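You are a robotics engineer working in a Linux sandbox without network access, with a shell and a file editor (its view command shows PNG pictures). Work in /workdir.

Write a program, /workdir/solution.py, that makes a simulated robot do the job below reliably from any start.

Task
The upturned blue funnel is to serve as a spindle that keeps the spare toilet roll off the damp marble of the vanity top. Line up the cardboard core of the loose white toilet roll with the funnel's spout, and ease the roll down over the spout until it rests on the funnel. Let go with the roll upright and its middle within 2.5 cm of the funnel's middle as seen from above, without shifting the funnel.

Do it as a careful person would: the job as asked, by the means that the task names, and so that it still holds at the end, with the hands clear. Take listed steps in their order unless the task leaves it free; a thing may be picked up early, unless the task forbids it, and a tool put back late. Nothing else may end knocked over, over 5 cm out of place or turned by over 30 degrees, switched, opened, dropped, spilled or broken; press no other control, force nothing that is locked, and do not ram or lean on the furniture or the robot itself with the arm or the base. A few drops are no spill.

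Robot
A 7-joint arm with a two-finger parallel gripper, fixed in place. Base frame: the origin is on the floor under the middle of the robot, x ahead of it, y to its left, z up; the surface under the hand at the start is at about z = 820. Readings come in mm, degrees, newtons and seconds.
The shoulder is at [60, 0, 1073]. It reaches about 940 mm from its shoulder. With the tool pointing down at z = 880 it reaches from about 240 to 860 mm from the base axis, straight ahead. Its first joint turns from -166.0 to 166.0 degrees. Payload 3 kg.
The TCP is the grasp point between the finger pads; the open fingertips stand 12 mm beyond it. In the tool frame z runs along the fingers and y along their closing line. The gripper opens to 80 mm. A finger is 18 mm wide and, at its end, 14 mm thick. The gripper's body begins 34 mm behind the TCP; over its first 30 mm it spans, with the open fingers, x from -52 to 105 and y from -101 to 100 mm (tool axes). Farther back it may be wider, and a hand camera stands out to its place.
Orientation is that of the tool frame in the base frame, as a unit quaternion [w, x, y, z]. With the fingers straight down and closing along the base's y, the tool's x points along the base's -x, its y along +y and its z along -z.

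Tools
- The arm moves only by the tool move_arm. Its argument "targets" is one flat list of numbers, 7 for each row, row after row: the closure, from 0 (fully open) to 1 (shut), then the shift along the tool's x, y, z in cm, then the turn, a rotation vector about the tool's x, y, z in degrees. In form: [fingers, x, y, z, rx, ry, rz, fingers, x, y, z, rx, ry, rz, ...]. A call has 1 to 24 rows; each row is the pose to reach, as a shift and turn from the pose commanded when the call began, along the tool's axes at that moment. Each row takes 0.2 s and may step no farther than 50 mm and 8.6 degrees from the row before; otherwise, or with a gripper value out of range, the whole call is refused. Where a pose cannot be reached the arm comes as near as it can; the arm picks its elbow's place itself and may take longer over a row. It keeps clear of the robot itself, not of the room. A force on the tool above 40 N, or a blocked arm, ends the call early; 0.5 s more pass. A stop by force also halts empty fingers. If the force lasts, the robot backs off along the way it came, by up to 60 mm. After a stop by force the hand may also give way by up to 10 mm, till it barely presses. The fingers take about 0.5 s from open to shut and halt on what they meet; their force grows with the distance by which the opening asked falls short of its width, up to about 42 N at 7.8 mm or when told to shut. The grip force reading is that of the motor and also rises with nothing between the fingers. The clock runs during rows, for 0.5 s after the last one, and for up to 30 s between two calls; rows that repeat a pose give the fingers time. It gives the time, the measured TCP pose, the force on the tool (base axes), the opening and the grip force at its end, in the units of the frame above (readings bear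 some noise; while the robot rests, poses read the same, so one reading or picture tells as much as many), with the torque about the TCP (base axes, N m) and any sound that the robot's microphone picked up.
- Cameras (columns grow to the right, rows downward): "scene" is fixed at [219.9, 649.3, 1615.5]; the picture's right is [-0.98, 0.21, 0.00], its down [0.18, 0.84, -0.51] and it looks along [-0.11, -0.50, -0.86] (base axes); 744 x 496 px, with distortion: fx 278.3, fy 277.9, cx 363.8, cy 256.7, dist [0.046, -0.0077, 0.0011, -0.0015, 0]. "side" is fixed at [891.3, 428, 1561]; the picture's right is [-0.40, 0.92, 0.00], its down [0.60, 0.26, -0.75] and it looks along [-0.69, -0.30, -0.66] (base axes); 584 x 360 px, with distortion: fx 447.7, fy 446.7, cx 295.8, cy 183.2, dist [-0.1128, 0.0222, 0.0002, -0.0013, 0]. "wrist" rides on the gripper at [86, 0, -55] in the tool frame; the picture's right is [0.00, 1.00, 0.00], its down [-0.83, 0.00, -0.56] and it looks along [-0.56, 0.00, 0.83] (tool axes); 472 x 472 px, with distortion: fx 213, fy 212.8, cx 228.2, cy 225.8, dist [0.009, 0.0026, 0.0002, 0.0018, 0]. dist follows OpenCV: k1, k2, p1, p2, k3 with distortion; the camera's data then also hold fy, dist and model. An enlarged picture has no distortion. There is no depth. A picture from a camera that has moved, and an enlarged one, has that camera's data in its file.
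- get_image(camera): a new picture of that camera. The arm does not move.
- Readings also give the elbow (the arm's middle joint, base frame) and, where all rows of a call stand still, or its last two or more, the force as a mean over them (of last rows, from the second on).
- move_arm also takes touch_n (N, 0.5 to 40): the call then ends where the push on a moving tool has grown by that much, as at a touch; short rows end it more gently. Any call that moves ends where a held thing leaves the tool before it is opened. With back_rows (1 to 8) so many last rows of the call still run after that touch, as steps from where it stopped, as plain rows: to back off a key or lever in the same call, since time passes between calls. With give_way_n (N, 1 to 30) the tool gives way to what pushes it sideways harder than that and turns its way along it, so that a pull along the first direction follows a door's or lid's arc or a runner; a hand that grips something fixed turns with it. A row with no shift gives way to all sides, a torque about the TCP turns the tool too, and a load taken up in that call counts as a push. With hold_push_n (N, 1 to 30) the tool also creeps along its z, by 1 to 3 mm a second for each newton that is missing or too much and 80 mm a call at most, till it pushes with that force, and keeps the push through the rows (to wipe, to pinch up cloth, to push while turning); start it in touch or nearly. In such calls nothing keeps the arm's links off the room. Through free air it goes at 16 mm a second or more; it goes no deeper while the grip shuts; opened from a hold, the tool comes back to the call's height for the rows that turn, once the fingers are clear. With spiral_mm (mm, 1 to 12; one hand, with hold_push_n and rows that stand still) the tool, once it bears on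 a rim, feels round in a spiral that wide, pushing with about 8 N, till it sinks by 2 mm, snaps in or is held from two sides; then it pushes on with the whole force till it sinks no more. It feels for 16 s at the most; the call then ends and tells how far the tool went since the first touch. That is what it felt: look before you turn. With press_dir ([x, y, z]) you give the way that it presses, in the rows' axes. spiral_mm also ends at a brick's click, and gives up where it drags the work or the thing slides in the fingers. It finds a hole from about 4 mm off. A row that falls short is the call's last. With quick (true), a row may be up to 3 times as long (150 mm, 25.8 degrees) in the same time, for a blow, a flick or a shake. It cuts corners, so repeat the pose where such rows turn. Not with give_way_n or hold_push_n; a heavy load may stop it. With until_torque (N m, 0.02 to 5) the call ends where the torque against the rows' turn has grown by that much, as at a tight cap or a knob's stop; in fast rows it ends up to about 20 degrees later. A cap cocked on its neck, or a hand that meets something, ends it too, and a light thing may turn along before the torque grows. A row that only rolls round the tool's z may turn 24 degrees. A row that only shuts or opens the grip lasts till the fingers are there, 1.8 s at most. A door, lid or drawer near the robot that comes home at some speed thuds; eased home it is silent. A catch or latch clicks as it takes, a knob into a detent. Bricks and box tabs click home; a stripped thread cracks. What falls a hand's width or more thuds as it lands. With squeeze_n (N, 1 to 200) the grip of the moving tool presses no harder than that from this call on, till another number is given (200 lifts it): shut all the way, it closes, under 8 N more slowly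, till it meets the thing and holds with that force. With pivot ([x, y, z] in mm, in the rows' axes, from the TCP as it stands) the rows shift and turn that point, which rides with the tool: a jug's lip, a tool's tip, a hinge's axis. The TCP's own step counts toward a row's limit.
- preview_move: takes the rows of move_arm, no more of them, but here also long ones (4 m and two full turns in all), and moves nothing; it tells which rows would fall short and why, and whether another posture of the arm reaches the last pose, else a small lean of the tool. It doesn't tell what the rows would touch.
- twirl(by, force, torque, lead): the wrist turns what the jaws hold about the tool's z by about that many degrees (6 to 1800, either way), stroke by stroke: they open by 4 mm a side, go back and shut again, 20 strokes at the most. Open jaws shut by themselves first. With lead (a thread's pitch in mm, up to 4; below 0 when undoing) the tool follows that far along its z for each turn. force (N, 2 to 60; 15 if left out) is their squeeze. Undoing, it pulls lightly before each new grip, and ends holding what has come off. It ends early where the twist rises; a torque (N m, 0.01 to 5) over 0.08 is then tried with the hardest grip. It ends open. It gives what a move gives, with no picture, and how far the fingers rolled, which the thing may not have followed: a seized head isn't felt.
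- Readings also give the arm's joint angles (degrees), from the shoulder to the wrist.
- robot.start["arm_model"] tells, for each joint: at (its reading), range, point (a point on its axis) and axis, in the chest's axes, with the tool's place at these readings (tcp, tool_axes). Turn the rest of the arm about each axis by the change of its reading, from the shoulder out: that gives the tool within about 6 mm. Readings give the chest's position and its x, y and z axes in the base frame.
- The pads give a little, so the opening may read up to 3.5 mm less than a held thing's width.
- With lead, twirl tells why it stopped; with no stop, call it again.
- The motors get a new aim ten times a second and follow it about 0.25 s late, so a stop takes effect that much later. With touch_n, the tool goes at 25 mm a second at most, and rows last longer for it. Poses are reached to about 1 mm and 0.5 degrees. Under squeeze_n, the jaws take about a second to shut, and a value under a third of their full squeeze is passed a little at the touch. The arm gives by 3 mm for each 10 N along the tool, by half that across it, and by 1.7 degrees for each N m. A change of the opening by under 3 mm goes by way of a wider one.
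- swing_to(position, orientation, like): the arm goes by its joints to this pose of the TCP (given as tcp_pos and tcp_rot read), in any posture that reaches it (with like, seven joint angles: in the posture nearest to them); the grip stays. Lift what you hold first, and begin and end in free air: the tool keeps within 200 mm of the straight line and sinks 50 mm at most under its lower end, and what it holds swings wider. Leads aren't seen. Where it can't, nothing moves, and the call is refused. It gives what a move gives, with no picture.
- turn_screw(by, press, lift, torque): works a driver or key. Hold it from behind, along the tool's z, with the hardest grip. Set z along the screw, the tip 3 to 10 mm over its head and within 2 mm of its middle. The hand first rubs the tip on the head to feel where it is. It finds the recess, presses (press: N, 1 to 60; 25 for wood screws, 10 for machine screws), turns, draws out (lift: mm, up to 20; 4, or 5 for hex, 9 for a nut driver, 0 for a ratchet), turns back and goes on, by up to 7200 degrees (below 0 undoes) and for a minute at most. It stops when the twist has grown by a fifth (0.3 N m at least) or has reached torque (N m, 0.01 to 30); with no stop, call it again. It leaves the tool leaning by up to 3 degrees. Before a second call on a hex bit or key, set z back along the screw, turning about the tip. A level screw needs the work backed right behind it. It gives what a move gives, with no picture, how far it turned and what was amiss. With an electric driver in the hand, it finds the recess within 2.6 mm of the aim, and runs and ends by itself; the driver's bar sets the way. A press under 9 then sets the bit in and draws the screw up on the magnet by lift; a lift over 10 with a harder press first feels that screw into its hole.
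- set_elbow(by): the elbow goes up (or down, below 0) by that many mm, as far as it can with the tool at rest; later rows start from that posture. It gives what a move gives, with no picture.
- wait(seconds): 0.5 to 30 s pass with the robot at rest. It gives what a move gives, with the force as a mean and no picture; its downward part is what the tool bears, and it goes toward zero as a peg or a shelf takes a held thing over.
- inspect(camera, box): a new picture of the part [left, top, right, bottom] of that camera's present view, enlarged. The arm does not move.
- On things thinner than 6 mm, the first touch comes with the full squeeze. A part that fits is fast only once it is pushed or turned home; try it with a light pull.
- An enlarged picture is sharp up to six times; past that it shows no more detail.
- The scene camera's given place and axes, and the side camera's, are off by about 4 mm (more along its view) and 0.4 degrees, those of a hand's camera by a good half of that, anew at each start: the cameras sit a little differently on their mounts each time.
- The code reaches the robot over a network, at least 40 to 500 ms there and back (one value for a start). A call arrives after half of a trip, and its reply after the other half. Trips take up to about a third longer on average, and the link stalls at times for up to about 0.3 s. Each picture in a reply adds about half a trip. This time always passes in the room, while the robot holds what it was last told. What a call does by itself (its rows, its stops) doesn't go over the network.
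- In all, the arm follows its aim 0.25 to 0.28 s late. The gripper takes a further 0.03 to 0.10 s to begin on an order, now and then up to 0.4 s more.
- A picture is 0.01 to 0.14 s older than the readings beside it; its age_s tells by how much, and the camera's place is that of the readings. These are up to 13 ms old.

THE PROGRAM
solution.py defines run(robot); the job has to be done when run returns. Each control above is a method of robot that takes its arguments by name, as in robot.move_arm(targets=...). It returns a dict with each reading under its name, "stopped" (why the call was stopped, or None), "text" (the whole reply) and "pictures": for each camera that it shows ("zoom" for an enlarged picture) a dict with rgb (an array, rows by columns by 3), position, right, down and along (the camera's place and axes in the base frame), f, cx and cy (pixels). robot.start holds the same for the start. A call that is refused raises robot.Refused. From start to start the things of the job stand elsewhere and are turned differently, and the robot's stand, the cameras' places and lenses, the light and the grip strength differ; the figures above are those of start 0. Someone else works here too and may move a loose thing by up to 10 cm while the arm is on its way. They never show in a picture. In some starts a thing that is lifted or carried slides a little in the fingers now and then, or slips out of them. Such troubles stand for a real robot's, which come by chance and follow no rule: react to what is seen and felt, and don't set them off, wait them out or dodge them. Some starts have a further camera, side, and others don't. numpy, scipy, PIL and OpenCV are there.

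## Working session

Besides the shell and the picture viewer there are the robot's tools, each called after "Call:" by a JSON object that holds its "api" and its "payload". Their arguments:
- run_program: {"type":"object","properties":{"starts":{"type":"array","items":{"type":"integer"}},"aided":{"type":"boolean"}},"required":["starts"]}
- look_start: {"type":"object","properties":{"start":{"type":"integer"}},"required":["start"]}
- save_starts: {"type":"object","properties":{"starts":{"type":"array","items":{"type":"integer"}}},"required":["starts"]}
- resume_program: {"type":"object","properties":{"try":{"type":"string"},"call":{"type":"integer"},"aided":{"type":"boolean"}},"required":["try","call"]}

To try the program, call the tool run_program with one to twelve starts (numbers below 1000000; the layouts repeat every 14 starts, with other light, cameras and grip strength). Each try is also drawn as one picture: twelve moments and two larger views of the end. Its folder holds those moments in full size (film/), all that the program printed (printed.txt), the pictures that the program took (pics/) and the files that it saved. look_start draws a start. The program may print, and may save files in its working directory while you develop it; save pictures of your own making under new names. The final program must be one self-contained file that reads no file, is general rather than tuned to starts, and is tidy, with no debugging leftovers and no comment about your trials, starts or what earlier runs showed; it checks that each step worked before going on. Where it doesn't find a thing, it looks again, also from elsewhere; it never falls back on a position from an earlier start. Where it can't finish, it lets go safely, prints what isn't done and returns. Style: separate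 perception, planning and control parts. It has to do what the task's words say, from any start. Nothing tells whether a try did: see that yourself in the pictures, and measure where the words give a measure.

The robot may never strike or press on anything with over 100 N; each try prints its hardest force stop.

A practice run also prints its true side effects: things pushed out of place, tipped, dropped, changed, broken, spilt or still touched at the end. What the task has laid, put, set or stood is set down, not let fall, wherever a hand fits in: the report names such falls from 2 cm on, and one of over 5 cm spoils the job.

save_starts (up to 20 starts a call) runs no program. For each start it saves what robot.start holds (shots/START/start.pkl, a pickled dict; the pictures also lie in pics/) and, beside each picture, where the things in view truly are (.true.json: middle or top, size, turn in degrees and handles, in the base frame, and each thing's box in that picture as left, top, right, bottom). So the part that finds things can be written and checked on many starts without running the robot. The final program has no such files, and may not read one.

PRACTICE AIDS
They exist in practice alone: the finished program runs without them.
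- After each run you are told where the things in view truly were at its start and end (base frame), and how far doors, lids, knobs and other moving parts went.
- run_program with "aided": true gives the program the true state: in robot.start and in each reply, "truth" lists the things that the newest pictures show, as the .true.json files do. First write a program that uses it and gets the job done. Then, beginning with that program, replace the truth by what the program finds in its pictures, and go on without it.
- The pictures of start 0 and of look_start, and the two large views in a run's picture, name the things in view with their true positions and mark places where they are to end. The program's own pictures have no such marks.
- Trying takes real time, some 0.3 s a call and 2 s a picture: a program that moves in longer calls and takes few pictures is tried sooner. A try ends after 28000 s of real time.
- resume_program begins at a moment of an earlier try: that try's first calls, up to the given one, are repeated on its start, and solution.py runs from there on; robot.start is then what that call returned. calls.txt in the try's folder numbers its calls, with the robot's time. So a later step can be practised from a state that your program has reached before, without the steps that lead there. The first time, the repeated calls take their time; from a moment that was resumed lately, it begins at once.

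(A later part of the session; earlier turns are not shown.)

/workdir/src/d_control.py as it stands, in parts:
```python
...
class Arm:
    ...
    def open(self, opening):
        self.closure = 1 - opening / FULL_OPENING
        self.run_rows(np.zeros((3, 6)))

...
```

Call:
{"api": "run_program", "payload": {"starts": [122,123,124,125,126,127,128,129,130,131,132,133]}}

```text
start 122: the program ran to its end; ended at 68 s after 38 calls; force stops 0; side effects: none; picture: runs/018_start122/film.png
truly, at the start (base frame, mm): toilet roll middle [443.0, 413.0, 869.0], turned -128.0 degrees; funnel middle [506.0, 154.0, 882.0], turned 121.0 degrees
truly, at the end (base frame, mm): toilet roll middle [510.0, 147.0, 926.0], turned -125.0 degrees; funnel middle [506.0, 155.0, 882.0], turned 121.0 degrees; middle vanity drawer middle [467.0, 360.0, 733.0], slid to 0.0 (shut 0.0, open 300.0)
truly, parts that move: middle vanity drawer slides from 0 (shut) to 300 (open) mm: 0 at the start, 0 to 0 on the way, 0 at the end; right vanity drawer slides from 0 (shut) to 300 (open) mm: 0 at the start, 0 to 0 on the way, 0 at the end
The roll rests on the funnel, 1 mm from its axis and 0 degrees from upright; the funnel has moved by 1 mm.

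start 123: the program ran to its end; ended at 71 s after 39 calls; force stops 0; side effects: none; picture: runs/018_start123/film.png
truly, at the start (base frame, mm): toilet roll middle [514.0, 570.0, 869.0], turned 168.0 degrees; funnel middle [605.0, 100.0, 882.0], turned 103.0 degrees
truly, at the end (base frame, mm): toilet roll middle [608.0, 90.0, 925.0], turned 165.0 degrees; funnel middle [604.0, 100.0, 882.0], turned 103.0 degrees
truly, parts that move: left vanity drawer slides from 0 (shut) to 220 (open) mm: 0 at the start, 0 to 0 on the way, 0 at the end; middle vanity drawer slides from 0 (shut) to 300 (open) mm: 0 at the start, 0 to 0 on the way, 0 at the end
The roll rests on the funnel, 2 mm from its axis and 1 degrees from upright; the funnel has moved by 1 mm.

start 124: the program ran to its end; ended at 71 s after 43 calls; force stops 0; side effects: none; picture: runs/018_start124/film.png
truly, at the start (base frame, mm): toilet roll middle [430.0, 482.0, 869.0], turned 177.0 degrees; funnel middle [507.0, 671.0, 882.0], turned -22.0 degrees
truly, at the end (base frame, mm): toilet roll middle [500.0, 676.0, 926.0], turned -100.0 degrees; funnel middle [508.0, 672.0, 882.0], turned -22.0 degrees; soap box middle [520.0, 857.0, 837.0], turned -90.0 degrees; left vanity drawer middle [468.0, 810.0, 733.0], slid to 0.0 (shut 0.0, open 220.0); face towel middle [691.0, 908.0, 1331.0]; hand towel middle [609.0, 990.0, 1283.0]
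truly, parts that move: middle vanity drawer slides from 0 (shut) to 300 (open) mm: 0 at the start, 0 to 0 on the way, 0 at the end; left vanity drawer slides from 0 (shut) to 220 (open) mm: 0 at the start, 0 to 0 on the way, 0 at the end
The roll rests on the funnel, 3 mm from its axis and 2 degrees from upright; the funnel has moved by 1 mm.

start 125: the program ran to its end; ended at 80 s after 43 calls; force stops 0; side effects: none; picture: runs/018_start125/film.png
truly, at the start (base frame, mm): toilet roll middle [414.0, 650.0, 869.0], turned -150.0 degrees; funnel middle [464.0, 394.0, 882.0], turned -156.0 degrees
truly, at the end (base frame, mm): toilet roll middle [476.0, 398.0, 926.0], turned -152.0 degrees; funnel middle [465.0, 395.0, 882.0], turned -156.0 degrees; middle vanity drawer middle [467.0, 360.0, 733.0], slid to 0.0 (shut 0.0, open 300.0)
truly, parts that move: left vanity drawer slides from 0 (shut) to 220 (open) mm: 0 at the start, 0 to 0 on the way, 0 at the end; middle vanity drawer slides from 0 (shut) to 300 (open) mm: 0 at the start, 0 to 0 on the way, 0 at the end
The roll rests on the funnel, 1 mm from its axis and 2 degrees from upright; the funnel has moved by 2 mm.

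start 126: the program ran to its end; ended at 63 s after 37 calls; force stops 0; side effects: none; picture: runs/018_start126/film.png
truly, at the start (base frame, mm): toilet roll middle [365.0, 348.0, 869.0], turned -118.0 degrees; funnel middle [516.0, 163.0, 882.0], turned 111.0 degrees; soap box middle [470.0, 606.0, 837.0], turned -90.0 degrees
truly, at the end (base frame, mm): toilet roll middle [520.0, 154.0, 926.0], turned -118.0 degrees; funnel middle [516.0, 164.0, 882.0], turned 112.0 degrees
truly, parts that move: middle vanity drawer slides from 0 (shut) to 300 (open) mm: 0 at the start, 0 to 0 on the way, 0 at the end
The roll rests on the funnel, 2 mm from its axis and 1 degrees from upright; the funnel has moved by 1 mm.

start 127: the program ran to its end; ended at 72 s after 37 calls; force stops 0; side effects: none; picture: runs/018_start127/film.png
truly, at the start (base frame, mm): toilet roll middle [521.0, 511.0, 869.0], turned 162.0 degrees; funnel middle [484.0, 111.0, 882.0], turned -53.0 degrees
truly, at the end (base frame, mm): toilet roll middle [477.0, 118.0, 925.0], turned 161.0 degrees; funnel middle [484.0, 111.0, 882.0], turned -52.0 degrees; middle vanity drawer middle [467.0, 310.0, 733.0], slid to 0.0 (shut 0.0, open 300.0)
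truly, parts that move: middle vanity drawer slides from 0 (shut) to 300 (open) mm: 0 at the start, 0 to 0 on the way, 0 at the end; left vanity drawer slides from 0 (shut) to 220 (open) mm: 0 at the start, 0 to 0 on the way, 0 at the end; right vanity drawer slides from 0 (shut) to 300 (open) mm: 0 at the start, 0 to 0 on the way, 0 at the end
The roll rests on the funnel, 1 mm from its axis and 1 degrees from upright; the funnel has moved by 1 mm.

start 128: the program ran to its end; ended at 62 s after 39 calls; force stops 0; side effects: none; picture: runs/018_start128/film.png
truly, at the start (base frame, mm): toilet roll middle [476.0, 580.0, 869.0], turned 5.0 degrees; funnel middle [552.0, 82.0, 882.0], turned -161.0 degrees
truly, at the end (base frame, mm): toilet roll middle [561.0, 83.0, 926.0], turned 1.0 degrees; funnel middle [551.0, 81.0, 882.0], turned -161.0 degrees; middle vanity drawer middle [467.0, 310.0, 733.0], slid to 0.0 (shut 0.0, open 300.0)
truly, parts that move: left vanity drawer slides from 0 (shut) to 220 (open) mm: 0 at the start, 0 to 0 on the way, 0 at the end; middle vanity drawer slides from 0 (shut) to 300 (open) mm: 0 at the start, 0 to 0 on the way, 0 at the end; right vanity drawer slides from 0 (shut) to 300 (open) mm: 0 at the start, 0 to 0 on the way, 0 at the end
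The roll rests on the funnel, 1 mm from its axis and 1 degrees from upright; the funnel has moved by 2 mm.

start 129: the program ran to its end; ended at 79 s after 48 calls; force stops 0; side effects: none; picture: runs/018_start129/film.png
truly, at the start (base frame, mm): toilet roll middle [467.0, 569.0, 869.0], turned -2.0 degrees; funnel middle [478.0, 406.0, 882.0], turned 168.0 degrees
truly, at the end (base frame, mm): toilet roll middle [489.0, 404.0, 925.0], turned -8.0 degrees; funnel middle [478.0, 406.0, 882.0], turned 168.0 degrees; middle vanity drawer middle [467.0, 310.0, 733.0], slid to 0.0 (shut 0.0, open 300.0); soap box middle [520.0, 746.0, 837.0], turned -90.0 degrees
truly, parts that move: left vanity drawer slides from 0 (shut) to 220 (open) mm: 0 at the start, 0 to 0 on the way, 0 at the end; middle vanity drawer slides from 0 (shut) to 300 (open) mm: 0 at the start, 0 to 0 on the way, 0 at the end
Setback: the roll is no longer under the fingers.
The roll rests on the funnel, 1 mm from its axis and 1 degrees from upright; the funnel has moved by 1 mm.

start 130: the program ran to its end; ended at 67 s after 40 calls; force stops 0; side effects: none; picture: runs/018_start130/film.png
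truly, at the start (base frame, mm): toilet roll middle [538.0, 437.0, 869.0], turned -175.0 degrees; funnel middle [620.0, 179.0, 882.0], turned -179.0 degrees
truly, at the end (base frame, mm): toilet roll middle [630.0, 178.0, 925.0], turned -179.0 degrees; funnel middle [620.0, 179.0, 882.0], turned -179.0 degrees; middle vanity drawer middle [517.0, 310.0, 733.0], slid to 0.0 (shut 0.0, open 300.0)
truly, parts that move: middle vanity drawer slides from 0 (shut) to 300 (open) mm: 0 at the start, 0 to 0 on the way, 0 at the end; left vanity drawer slides from 0 (shut) to 220 (open) mm: 0 at the start, 0 to 0 on the way, 0 at the end
The roll rests on the funnel, 1 mm from its axis and 1 degrees from upright; the funnel has moved by 1 mm.

start 131: the program ran to its end; ended at 97 s after 59 calls; force stops 0; side effects: none; picture: runs/018_start131/film.png
truly, at the start (base frame, mm): toilet roll middle [544.0, 599.0, 869.0], turned -88.0 degrees; funnel middle [615.0, 344.0, 882.0], turned -153.0 degrees
truly, at the end (base frame, mm): toilet roll middle [624.0, 349.0, 926.0], turned -77.0 degrees; funnel middle [615.0, 344.0, 882.0], turned -153.0 degrees; middle vanity drawer middle [517.0, 360.0, 733.0], slid to 0.0 (shut 0.0, open 300.0)
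truly, parts that move: left vanity drawer slides from 0 (shut) to 220 (open) mm: 0 at the start, 0 to 0 on the way, 0 at the end; middle vanity drawer slides from 0 (shut) to 300 (open) mm: 0 at the start, 0 to 0 on the way, 0 at the end
Setback: the roll has slipped out of the fingers.
The roll rests on the funnel, 0 mm from its axis and 0 degrees from upright; the funnel has moved by 1 mm.

start 132: the program ran to its end; ended at 65 s after 38 calls; force stops 0; side effects: none; picture: runs/018_start132/film.png
truly, at the start (base frame, mm): toilet roll middle [385.0, 487.0, 869.0], turned 110.0 degrees; funnel middle [495.0, 217.0, 882.0], turned 89.0 degrees
truly, at the end (base frame, mm): toilet roll middle [495.0, 206.0, 926.0], turned 108.0 degrees; funnel middle [495.0, 217.0, 882.0], turned 89.0 degrees; middle vanity drawer middle [417.0, 260.0, 733.0], slid to 0.0 (shut 0.0, open 300.0)
truly, parts that move: left vanity drawer slides from 0 (shut) to 220 (open) mm: 0 at the start, 0 to 0 on the way, 0 at the end; middle vanity drawer slides from 0 (shut) to 300 (open) mm: 0 at the start, 0 to 0 on the way, 0 at the end
The roll rests on the funnel, 2 mm from its axis and 1 degrees from upright; the funnel has moved by 1 mm.

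start 133: the program ran to its end; ended at 71 s after 43 calls; force stops 0; side effects: none; picture: runs/018_start133/film.png
truly, at the start (base frame, mm): toilet roll middle [592.0, 307.0, 869.0], turned 38.0 degrees; funnel middle [521.0, 120.0, 882.0], turned 146.0 degrees
truly, at the end (base frame, mm): toilet roll middle [529.0, 114.0, 926.0], turned 45.0 degrees; funnel middle [521.0, 120.0, 882.0], turned 146.0 degrees; middle vanity drawer middle [467.0, 260.0, 733.0], slid to 0.0 (shut 0.0, open 300.0)
truly, parts that move: middle vanity drawer slides from 0 (shut) to 300 (open) mm: 0 at the start, 0 to 0 on the way, 0 at the end
The roll rests on the funnel, 1 mm from its axis and 1 degrees from upright; the funnel has moved by 1 mm.
```

Call:
{"api": "run_program", "payload": {"starts": [1001,2002,3003,4004,5005,6006,7007,8008,9009,10010,11011,12012]}}

```text
start 1001: the program ran to its end; ended at 72 s after 46 calls; force stops 0; side effects: none; picture: runs/019_start1001/film.png
truly, at the start (base frame, mm): toilet roll middle [592.0, 307.0, 869.0], turned 38.0 degrees; funnel middle [521.0, 120.0, 882.0], turned 146.0 degrees
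truly, at the end (base frame, mm): toilet roll middle [529.0, 113.0, 926.0], turned 33.0 degrees; funnel middle [521.0, 120.0, 882.0], turned 146.0 degrees; middle vanity drawer middle [467.0, 260.0, 733.0], slid to 0.0 (shut 0.0, open 300.0)
truly, parts that move: middle vanity drawer slides from 0 (shut) to 300 (open) mm: 0 at the start, 0 to 0 on the way, 0 at the end; left vanity drawer slides from 0 (shut) to 220 (open) mm: 0 at the start, 0 to 0 on the way, 0 at the end
Setback: the roll is no longer under the fingers.
The roll rests on the funnel, 2 mm from its axis and 1 degrees from upright; the funnel has moved by 1 mm.

start 2002: the program ran to its end; ended at 65 s after 37 calls; force stops 0; side effects: none; picture: runs/019_start2002/film.png
truly, at the start (base frame, mm): toilet roll middle [365.0, 348.0, 869.0], turned -118.0 degrees; funnel middle [516.0, 163.0, 882.0], turned 111.0 degrees
truly, at the end (base frame, mm): toilet roll middle [520.0, 153.0, 926.0], turned -120.0 degrees; funnel middle [516.0, 163.0, 882.0], turned 112.0 degrees; middle vanity drawer middle [417.0, 360.0, 733.0], slid to 0.0 (shut 0.0, open 300.0)
truly, parts that move: middle vanity drawer slides from 0 (shut) to 300 (open) mm: 0 at the start, 0 to 0 on the way, 0 at the end; right vanity drawer slides from 0 (shut) to 300 (open) mm: 0 at the start, 0 to 0 on the way, 0 at the end
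The roll rests on the funnel, 1 mm from its axis and 1 degrees from upright; the funnel has moved by 0 mm.

start 3003: the program ran to its end; ended at 113 s after 64 calls; force stops 0; side effects: none; picture: runs/019_start3003/film.png
truly, at the start (base frame, mm): toilet roll middle [592.0, 307.0, 869.0], turned 38.0 degrees; funnel middle [521.0, 119.0, 882.0], turned 146.0 degrees
truly, at the end (base frame, mm): toilet roll middle [529.0, 113.0, 926.0], turned 44.0 degrees; funnel middle [521.0, 120.0, 882.0], turned 146.0 degrees
truly, parts that move: middle vanity drawer slides from 0 (shut) to 300 (open) mm: 0 at the start, 0 to 0 on the way, 0 at the end
Setback: the roll has slipped out of the fingers.
Setback: the roll has slipped out of the fingers.
The roll rests on the funnel, 2 mm from its axis and 1 degrees from upright; the funnel has moved by 1 mm.

start 4004: the program ran to its end; ended at 62 s after 37 calls; force stops 0; side effects: none; picture: runs/019_start4004/film.png
truly, at the start (base frame, mm): toilet roll middle [365.0, 348.0, 869.0], turned -118.0 degrees; funnel middle [516.0, 163.0, 882.0], turned 111.0 degrees
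truly, at the end (base frame, mm): toilet roll middle [520.0, 155.0, 926.0], turned -118.0 degrees; funnel middle [517.0, 165.0, 882.0], turned 112.0 degrees; middle vanity drawer middle [417.0, 360.0, 733.0], slid to 0.0 (shut 0.0, open 300.0)
truly, parts that move: middle vanity drawer slides from 0 (shut) to 300 (open) mm: 0 at the start, 0 to 0 on the way, 0 at the end; right vanity drawer slides from 0 (shut) to 300 (open) mm: 0 at the start, 0 to 0 on the way, 0 at the end
The roll rests on the funnel, 2 mm from its axis and 1 degrees from upright; the funnel has moved by 2 mm.

start 5005: the program ran to its end; ended at 61 s after 37 calls; force stops 0; side effects: none; picture: runs/019_start5005/film.png
truly, at the start (base frame, mm): toilet roll middle [592.0, 307.0, 869.0], turned 38.0 degrees; funnel middle [521.0, 119.0, 882.0], turned 146.0 degrees
truly, at the end (base frame, mm): toilet roll middle [529.0, 114.0, 926.0], turned 34.0 degrees; funnel middle [521.0, 120.0, 882.0], turned 146.0 degrees
truly, parts that move: middle vanity drawer slides from 0 (shut) to 300 (open) mm: 0 at the start, 0 to 0 on the way, 0 at the end
The roll rests on the funnel, 1 mm from its axis and 0 degrees from upright; the funnel has moved by 1 mm.

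start 6006: the program ran to its end; ended at 77 s after 38 calls; force stops 0; side effects: none; picture: runs/019_start6006/film.png
truly, at the start (base frame, mm): toilet roll middle [365.0, 348.0, 869.0], turned -118.0 degrees; funnel middle [516.0, 163.0, 882.0], turned 111.0 degrees
truly, at the end (base frame, mm): toilet roll middle [520.0, 154.0, 926.0], turned -121.0 degrees; funnel middle [516.0, 164.0, 882.0], turned 112.0 degrees; middle vanity drawer middle [417.0, 360.0, 733.0], slid to 0.0 (shut 0.0, open 300.0)
truly, parts that move: middle vanity drawer slides from 0 (shut) to 300 (open) mm: 0 at the start, 0 to 0 on the way, 0 at the end; right vanity drawer slides from 0 (shut) to 300 (open) mm: 0 at the start, 0 to 0 on the way, 0 at the end
The roll rests on the funnel, 1 mm from its axis and 0 degrees from upright; the funnel has moved by 0 mm.

start 7007: the program ran to its end; ended at 79 s after 52 calls; force stops 0; side effects: none; picture: runs/019_start7007/film.png
truly, at the start (base frame, mm): toilet roll middle [592.0, 307.0, 869.0], turned 38.0 degrees; funnel middle [521.0, 119.0, 882.0], turned 146.0 degrees
truly, at the end (base frame, mm): toilet roll middle [529.0, 113.0, 926.0], turned 45.0 degrees; funnel middle [521.0, 120.0, 882.0], turned 146.0 degrees
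truly, parts that move: middle vanity drawer slides from 0 (shut) to 300 (open) mm: 0 at the start, 0 to 0 on the way, 0 at the end
Setback: the roll has slipped out of the fingers.
The roll rests on the funnel, 3 mm from its axis and 2 degrees from upright; the funnel has moved by 1 mm.

start 8008: the program ran to its end; ended at 66 s after 38 calls; force stops 0; side effects: none; picture: runs/019_start8008/film.png
truly, at the start (base frame, mm): toilet roll middle [365.0, 348.0, 869.0], turned -118.0 degrees; funnel middle [516.0, 163.0, 882.0], turned 111.0 degrees
truly, at the end (base frame, mm): toilet roll middle [520.0, 154.0, 926.0], turned -120.0 degrees; funnel middle [516.0, 164.0, 882.0], turned 112.0 degrees; middle vanity drawer middle [417.0, 360.0, 733.0], slid to 0.0 (shut 0.0, open 300.0)
truly, parts that move: middle vanity drawer slides from 0 (shut) to 300 (open) mm: 0 at the start, 0 to 0 on the way, 0 at the end; right vanity drawer slides from 0 (shut) to 300 (open) mm: 0 at the start, 0 to 0 on the way, 0 at the end
The roll rests on the funnel, 2 mm from its axis and 1 degrees from upright; the funnel has moved by 1 mm.

start 9009: the program ran to its end; ended at 65 s after 37 calls; force stops 0; side effects: none; picture: runs/019_start9009/film.png
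truly, at the start (base frame, mm): toilet roll middle [592.0, 307.0, 869.0], turned 38.0 degrees; funnel middle [521.0, 119.0, 882.0], turned 146.0 degrees
truly, at the end (base frame, mm): toilet roll middle [529.0, 113.0, 926.0], turned 34.0 degrees; funnel middle [521.0, 119.0, 882.0], turned 146.0 degrees; middle vanity drawer middle [467.0, 260.0, 733.0], slid to 0.0 (shut 0.0, open 300.0)
truly, parts that move: middle vanity drawer slides from 0 (shut) to 300 (open) mm: 0 at the start, 0 to 0 on the way, 0 at the end; left vanity drawer slides from 0 (shut) to 220 (open) mm: 0 at the start, 0 to 0 on the way, 0 at the end
The roll rests on the funnel, 1 mm from its axis and 0 degrees from upright; the funnel has moved by 1 mm.

start 10010: the program ran to its end; ended at 71 s after 39 calls; force stops 0; side effects: none; picture: runs/019_start10010/film.png
truly, at the start (base frame, mm): toilet roll middle [365.0, 348.0, 869.0], turned -118.0 degrees; funnel middle [516.0, 163.0, 882.0], turned 111.0 degrees; soap box middle [470.0, 606.0, 837.0], turned -90.0 degrees
truly, at the end (base frame, mm): toilet roll middle [520.0, 153.0, 926.0], turned -121.0 degrees; funnel middle [516.0, 163.0, 882.0], turned 112.0 degrees
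truly, parts that move: middle vanity drawer slides from 0 (shut) to 300 (open) mm: 0 at the start, 0 to 0 on the way, 0 at the end
The roll rests on the funnel, 1 mm from its axis and 0 degrees from upright; the funnel has moved by 0 mm.

start 11011: the program ran to its end; ended at 70 s after 38 calls; force stops 0; side effects: none; picture: runs/019_start11011/film.png
truly, at the start (base frame, mm): toilet roll middle [592.0, 307.0, 869.0], turned 38.0 degrees; funnel middle [521.0, 119.0, 882.0], turned 146.0 degrees
truly, at the end (base frame, mm): toilet roll middle [528.0, 113.0, 926.0], turned 34.0 degrees; funnel middle [520.0, 119.0, 882.0], turned 146.0 degrees
truly, parts that move: middle vanity drawer slides from 0 (shut) to 300 (open) mm: 0 at the start, 0 to 0 on the way, 0 at the end
The roll rests on the funnel, 1 mm from its axis and 1 degrees from upright; the funnel has moved by 1 mm.

start 12012: the program ran to its end; ended at 61 s after 37 calls; force stops 0; side effects: none; picture: runs/019_start12012/film.png
truly, at the start (base frame, mm): toilet roll middle [365.0, 348.0, 869.0], turned -118.0 degrees; funnel middle [516.0, 163.0, 882.0], turned 111.0 degrees
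truly, at the end (base frame, mm): toilet roll middle [520.0, 153.0, 926.0], turned -119.0 degrees; funnel middle [517.0, 163.0, 882.0], turned 112.0 degrees; middle vanity drawer middle [417.0, 360.0, 733.0], slid to 0.0 (shut 0.0, open 300.0)
truly, parts that move: middle vanity drawer slides from 0 (shut) to 300 (open) mm: 0 at the start, 0 to 0 on the way, 0 at the end; left vanity drawer slides from 0 (shut) to 220 (open) mm: 0 at the start, 0 to 0 on the way, 0 at the end; right vanity drawer slides from 0 (shut) to 300 (open) mm: 0 at the start, 0 to 0 on the way, 0 at the end
The roll rests on the funnel, 1 mm from its axis and 1 degrees from upright; the funnel has moved by 1 mm.
```

```bash
cd /workdir && python3 - <<'EOF'
from PIL import Image, ImageDraw
import glob
rows=[]
for d in ('runs/018_start129','runs/019_start1001'):
    fs=sorted(glob.glob(d+'/pics/*_wrist.png'))[1:8]
    rows.append(fs)
W=200
im=Image.new('RGB',(W*7,W*2))
for r,fs in enumerate(rows):
    for c,f in enumerate(fs):
        p=Image.open(f).convert('RGB').resize((W,W)); ImageDraw.Draw(p).text((3,3),f.split('_start')[1].split('/')[0]+' '+f.split('/')[-1][:3],fill=(255,0,0)); im.paste(p,(c*W,r*W))
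im.save('dev/m.png')
EOF
```

```text
(no output)
```

View /workdir/dev/m.png

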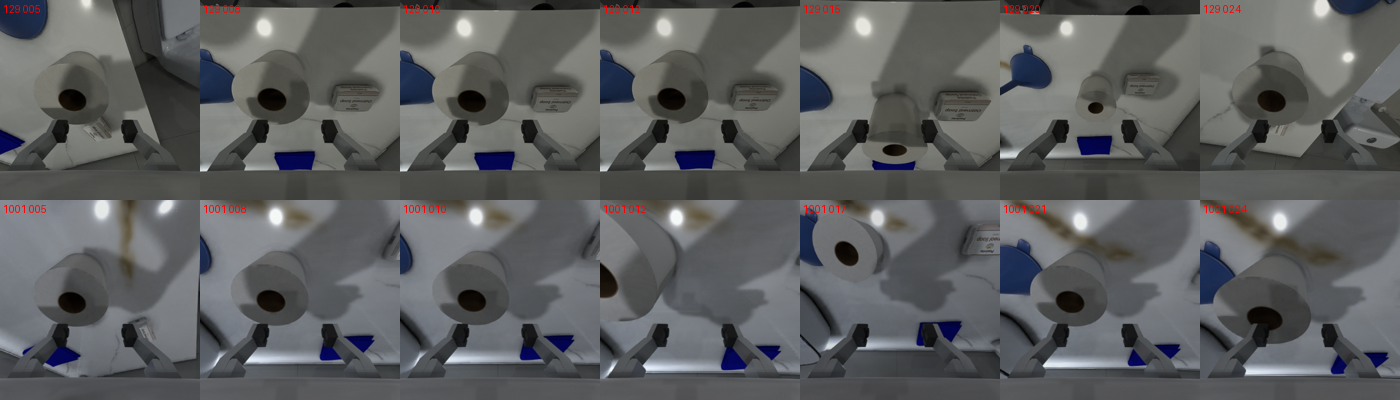

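Call:
{"api": "run_program", "payload": {"starts": [134,135,136,137,138,139,140,141,142,143,144,145]}}

```text
start 134: the program ran to its end; ended at 63 s after 38 calls; force stops 0; side effects: none; picture: runs/020_start134/film.png
truly, at the start (base frame, mm): toilet roll middle [579.0, 511.0, 869.0], turned 84.0 degrees; funnel middle [600.0, 128.0, 882.0], turned 98.0 degrees
truly, at the end (base frame, mm): toilet roll middle [601.0, 118.0, 926.0], turned 83.0 degrees; funnel middle [599.0, 128.0, 882.0], turned 98.0 degrees; middle vanity drawer middle [517.0, 310.0, 733.0], slid to 0.0 (shut 0.0, open 300.0)
truly, parts that move: middle vanity drawer slides from 0 (shut) to 300 (open) mm: 0 at the start, 0 to 0 on the way, 0 at the end; left vanity drawer slides from 0 (shut) to 220 (open) mm: 0 at the start, 0 to 0 on the way, 0 at the end
The roll rests on the funnel, 1 mm from its axis and 1 degrees from upright; the funnel has moved by 1 mm.

start 135: the program ran to its end; ended at 78 s after 40 calls; force stops 0; side effects: none; picture: runs/020_start135/film.png
truly, at the start (base frame, mm): toilet roll middle [504.0, 339.0, 869.0], turned 143.0 degrees; funnel middle [470.0, -22.0, 882.0], turned -136.0 degrees; soap box middle [520.0, 483.0, 837.0], turned -90.0 degrees; middle vanity drawer middle [467.0, 310.0, 733.0], slid to 0.0 (shut 0.0, open 300.0)
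truly, at the end (base frame, mm): toilet roll middle [477.0, -14.0, 926.0], turned 138.0 degrees; funnel middle [470.0, -21.0, 882.0], turned -136.0 degrees; right vanity drawer middle [466.0, -228.0, 732.0], slid to 0.0 (shut 0.0, open 300.0)
truly, parts that move: middle vanity drawer slides from 0 (shut) to 300 (open) mm: 0 at the start, 0 to 0 on the way, 0 at the end; left vanity drawer slides from 0 (shut) to 220 (open) mm: 0 at the start, 0 to 0 on the way, 0 at the end; right vanity drawer slides from 0 (shut) to 300 (open) mm: 0 at the start, 0 to 0 on the way, 0 at the end
The roll rests on the funnel, 1 mm from its axis and 0 degrees from upright; the funnel has moved by 1 mm.

start 136: the program ran to its end; ended at 81 s after 52 calls; force stops 0; side effects: none; picture: runs/020_start136/film.png
truly, at the start (base frame, mm): toilet roll middle [443.0, 413.0, 869.0], turned -128.0 degrees; funnel middle [506.0, 155.0, 882.0], turned 121.0 degrees
truly, at the end (base frame, mm): toilet roll middle [511.0, 146.0, 926.0], turned -133.0 degrees; funnel middle [506.0, 155.0, 882.0], turned 121.0 degrees; middle vanity drawer middle [467.0, 360.0, 733.0], slid to 0.0 (shut 0.0, open 300.0)
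truly, parts that move: middle vanity drawer slides from 0 (shut) to 300 (open) mm: 0 at the start, 0 to 0 on the way, 0 at the end; left vanity drawer slides from 0 (shut) to 220 (open) mm: 0 at the start, 0 to 0 on the way, 0 at the end; right vanity drawer slides from 0 (shut) to 300 (open) mm: 0 at the start, 0 to 0 on the way, 0 at the end
Setback: the roll has slipped out of the fingers.
The roll rests on the funnel, 0 mm from its axis and 1 degrees from upright; the funnel has moved by 1 mm.

start 137: the program ran to its end; ended at 73 s after 41 calls; force stops 0; side effects: none; picture: runs/020_start137/film.png
truly, at the start (base frame, mm): toilet roll middle [514.0, 570.0, 869.0], turned 168.0 degrees; funnel middle [605.0, 100.0, 882.0], turned 103.0 degrees
truly, at the end (base frame, mm): toilet roll middle [607.0, 89.0, 926.0], turned 168.0 degrees; funnel middle [605.0, 100.0, 882.0], turned 103.0 degrees; middle vanity drawer middle [517.0, 260.0, 733.0], slid to 0.0 (shut 0.0, open 300.0)
truly, parts that move: left vanity drawer slides from 0 (shut) to 220 (open) mm: 0 at the start, 0 to 0 on the way, 0 at the end; middle vanity drawer slides from 0 (shut) to 300 (open) mm: 0 at the start, 0 to 0 on the way, 0 at the end
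The roll rests on the funnel, 1 mm from its axis and 1 degrees from upright; the funnel has moved by 1 mm.

start 138: the program ran to its end; ended at 67 s after 41 calls; force stops 0; side effects: none; picture: runs/020_start138/film.png
truly, at the start (base frame, mm): toilet roll middle [430.0, 482.0, 869.0], turned 177.0 degrees; funnel middle [507.0, 671.0, 882.0], turned -22.0 degrees
truly, at the end (base frame, mm): toilet roll middle [499.0, 676.0, 926.0], turned -44.0 degrees; funnel middle [508.0, 671.0, 882.0], turned -22.0 degrees; soap box middle [520.0, 857.0, 837.0], turned -90.0 degrees; face towel middle [691.0, 908.0, 1331.0]; hand towel middle [609.0, 990.0, 1283.0]
truly, parts that move: middle vanity drawer slides from 0 (shut) to 300 (open) mm: 0 at the start, 0 to 0 on the way, 0 at the end; left vanity drawer slides from 0 (shut) to 220 (open) mm: 0 at the start, 0 to 0 on the way, 0 at the end
The roll rests on the funnel, 1 mm from its axis and 1 degrees from upright; the funnel has moved by 1 mm.

start 139: the program ran to its end; ended at 74 s after 40 calls; force stops 0; side effects: none; picture: runs/020_start139/film.png
truly, at the start (base frame, mm): toilet roll middle [414.0, 650.0, 869.0], turned -150.0 degrees; funnel middle [464.0, 394.0, 882.0], turned -156.0 degrees
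truly, at the end (base frame, mm): toilet roll middle [472.0, 398.0, 926.0], turned -151.0 degrees; funnel middle [462.0, 395.0, 882.0], turned -156.0 degrees
truly, parts that move: left vanity drawer slides from 0 (shut) to 220 (open) mm: 0 at the start, 0 to 0 on the way, 0 at the end; middle vanity drawer slides from 0 (shut) to 300 (open) mm: 0 at the start, 0 to 0 on the way, 0 at the end
The roll rests on the funnel, 1 mm from its axis and 1 degrees from upright; the funnel has moved by 1 mm.

start 140: the program ran to its end; ended at 60 s after 38 calls; force stops 0; side effects: none; picture: runs/020_start140/film.png
truly, at the start (base frame, mm): toilet roll middle [365.0, 348.0, 869.0], turned -118.0 degrees; funnel middle [516.0, 163.0, 882.0], turned 111.0 degrees
truly, at the end (base frame, mm): toilet roll middle [520.0, 154.0, 926.0], turned -115.0 degrees; funnel middle [516.0, 164.0, 882.0], turned 112.0 degrees
truly, parts that move: middle vanity drawer slides from 0 (shut) to 300 (open) mm: 0 at the start, 0 to 0 on the way, 0 at the end
The roll rests on the funnel, 1 mm from its axis and 0 degrees from upright; the funnel has moved by 1 mm.

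start 141: the program ran to its end; ended at 66 s after 38 calls; force stops 0; side effects: none; picture: runs/020_start141/film.png
truly, at the start (base frame, mm): toilet roll middle [521.0, 511.0, 869.0], turned 162.0 degrees; funnel middle [484.0, 111.0, 882.0], turned -53.0 degrees
truly, at the end (base frame, mm): toilet roll middle [478.0, 118.0, 926.0], turned 162.0 degrees; funnel middle [484.0, 111.0, 882.0], turned -52.0 degrees
truly, parts that move: middle vanity drawer slides from 0 (shut) to 300 (open) mm: 0 at the start, 0 to 0 on the way, 0 at the end; left vanity drawer slides from 0 (shut) to 220 (open) mm: 0 at the start, 0 to 0 on the way, 0 at the end
The roll rests on the funnel, 3 mm from its axis and 1 degrees from upright; the funnel has moved by 1 mm.

start 142: the program ran to its end; ended at 77 s after 39 calls; force stops 0; side effects: none; picture: runs/020_start142/film.png
truly, at the start (base frame, mm): toilet roll middle [476.0, 580.0, 869.0], turned 5.0 degrees; funnel middle [552.0, 82.0, 882.0], turned -161.0 degrees
truly, at the end (base frame, mm): toilet roll middle [561.0, 84.0, 926.0], turned 4.0 degrees; funnel middle [552.0, 82.0, 882.0], turned -161.0 degrees
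truly, parts that move: left vanity drawer slides from 0 (shut) to 220 (open) mm: 0 at the start, 0 to 0 on the way, 0 at the end; middle vanity drawer slides from 0 (shut) to 300 (open) mm: 0 at the start, 0 to 0 on the way, 0 at the end
The roll rests on the funnel, 1 mm from its axis and 1 degrees from upright; the funnel has moved by 0 mm.

start 143: the program ran to its end; ended at 63 s after 41 calls; force stops 0; side effects: none; picture: runs/020_start143/film.png
truly, at the start (base frame, mm): toilet roll middle [467.0, 569.0, 869.0], turned -2.0 degrees; funnel middle [478.0, 406.0, 882.0], turned 168.0 degrees
truly, at the end (base frame, mm): toilet roll middle [487.0, 400.0, 926.0], turned -4.0 degrees; funnel middle [477.0, 403.0, 882.0], turned 168.0 degrees; soap box middle [520.0, 746.0, 837.0], turned -90.0 degrees
truly, parts that move: left vanity drawer slides from 0 (shut) to 220 (open) mm: 0 at the start, 0 to 0 on the way, 0 at the end; middle vanity drawer slides from 0 (shut) to 300 (open) mm: 0 at the start, 0 to 0 on the way, 0 at the end
The roll rests on the funnel, 1 mm from its axis and 1 degrees from upright; the funnel has moved by 4 mm.

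start 144: the program ran to its end; ended at 72 s after 40 calls; force stops 0; side effects: none; picture: runs/020_start144/film.png
truly, at the start (base frame, mm): toilet roll middle [538.0, 437.0, 869.0], turned -175.0 degrees; funnel middle [620.0, 179.0, 882.0], turned -179.0 degrees
truly, at the end (base frame, mm): toilet roll middle [629.0, 180.0, 926.0], turned -173.0 degrees; funnel middle [620.0, 180.0, 882.0], turned -179.0 degrees
truly, parts that move: middle vanity drawer slides from 0 (shut) to 300 (open) mm: 0 at the start, 0 to 0 on the way, 0 at the end; left vanity drawer slides from 0 (shut) to 220 (open) mm: 0 at the start, 0 to 0 on the way, 0 at the end
The roll rests on the funnel, 0 mm from its axis and 1 degrees from upright; the funnel has moved by 1 mm.

start 145: the program ran to its end; ended at 71 s after 38 calls; force stops 0; side effects: none; picture: runs/020_start145/film.png
truly, at the start (base frame, mm): toilet roll middle [544.0, 599.0, 869.0], turned -88.0 degrees; funnel middle [615.0, 344.0, 882.0], turned -153.0 degrees
truly, at the end (base frame, mm): toilet roll middle [624.0, 348.0, 925.0], turned -90.0 degrees; funnel middle [614.0, 344.0, 882.0], turned -152.0 degrees; middle vanity drawer middle [517.0, 360.0, 733.0], slid to 0.0 (shut 0.0, open 300.0)
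truly, parts that move: left vanity drawer slides from 0 (shut) to 220 (open) mm: 0 at the start, 0 to 0 on the way, 0 at the end; middle vanity drawer slides from 0 (shut) to 300 (open) mm: 0 at the start, 0 to 0 on the way, 0 at the end
The roll rests on the funnel, 5 mm from its axis and 3 degrees from upright; the funnel has moved by 1 mm.
```

```bash
cd /workdir && cat runs/020_start143/calls.txt | tail -26 | tr '\n' ';'; python3 - <<'EOF'
from PIL import Image, ImageDraw
import glob
fs=sorted(glob.glob('runs/020_start143/pics/*_wrist.png'))[-10:]
W=300
im=Image.new('RGB',(W*5,W*2))
for i,f in enumerate(fs):
    p=Image.open(f).convert('RGB').resize((W,W)); ImageDraw.Draw(p).text((3,3),f.split('/')[-1][:3],fill=(255,0,0)); im.paste(p,(i%5*W,i//5*W))
im.save('dev/m.png')
EOF
```

```text
16 25.1 s get_image;17 27.2 s move_arm;18 29.2 s move_arm;19 29.2 s get_image;20 32.3 s move_arm;21 34.9 s move_arm;22 34.9 s get_image;23 37.1 s move_arm;24 37.1 s get_image;25 39.3 s move_arm;26 39.4 s get_image;27 42.2 s move_arm;28 42.2 s get_image;29 45.3 s move_arm;30 45.4 s get_image;31 47.3 s move_arm;32 47.3 s get_image;33 50.3 s move_arm;34 50.5 s get_image;35 53.0 s move_arm;36 55.1 s move_arm;37 56.3 s move_arm;38 59.2 s move_arm;39 61.0 s move_arm;40 61.1 s get_image;41 63.4 s move_arm;
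```

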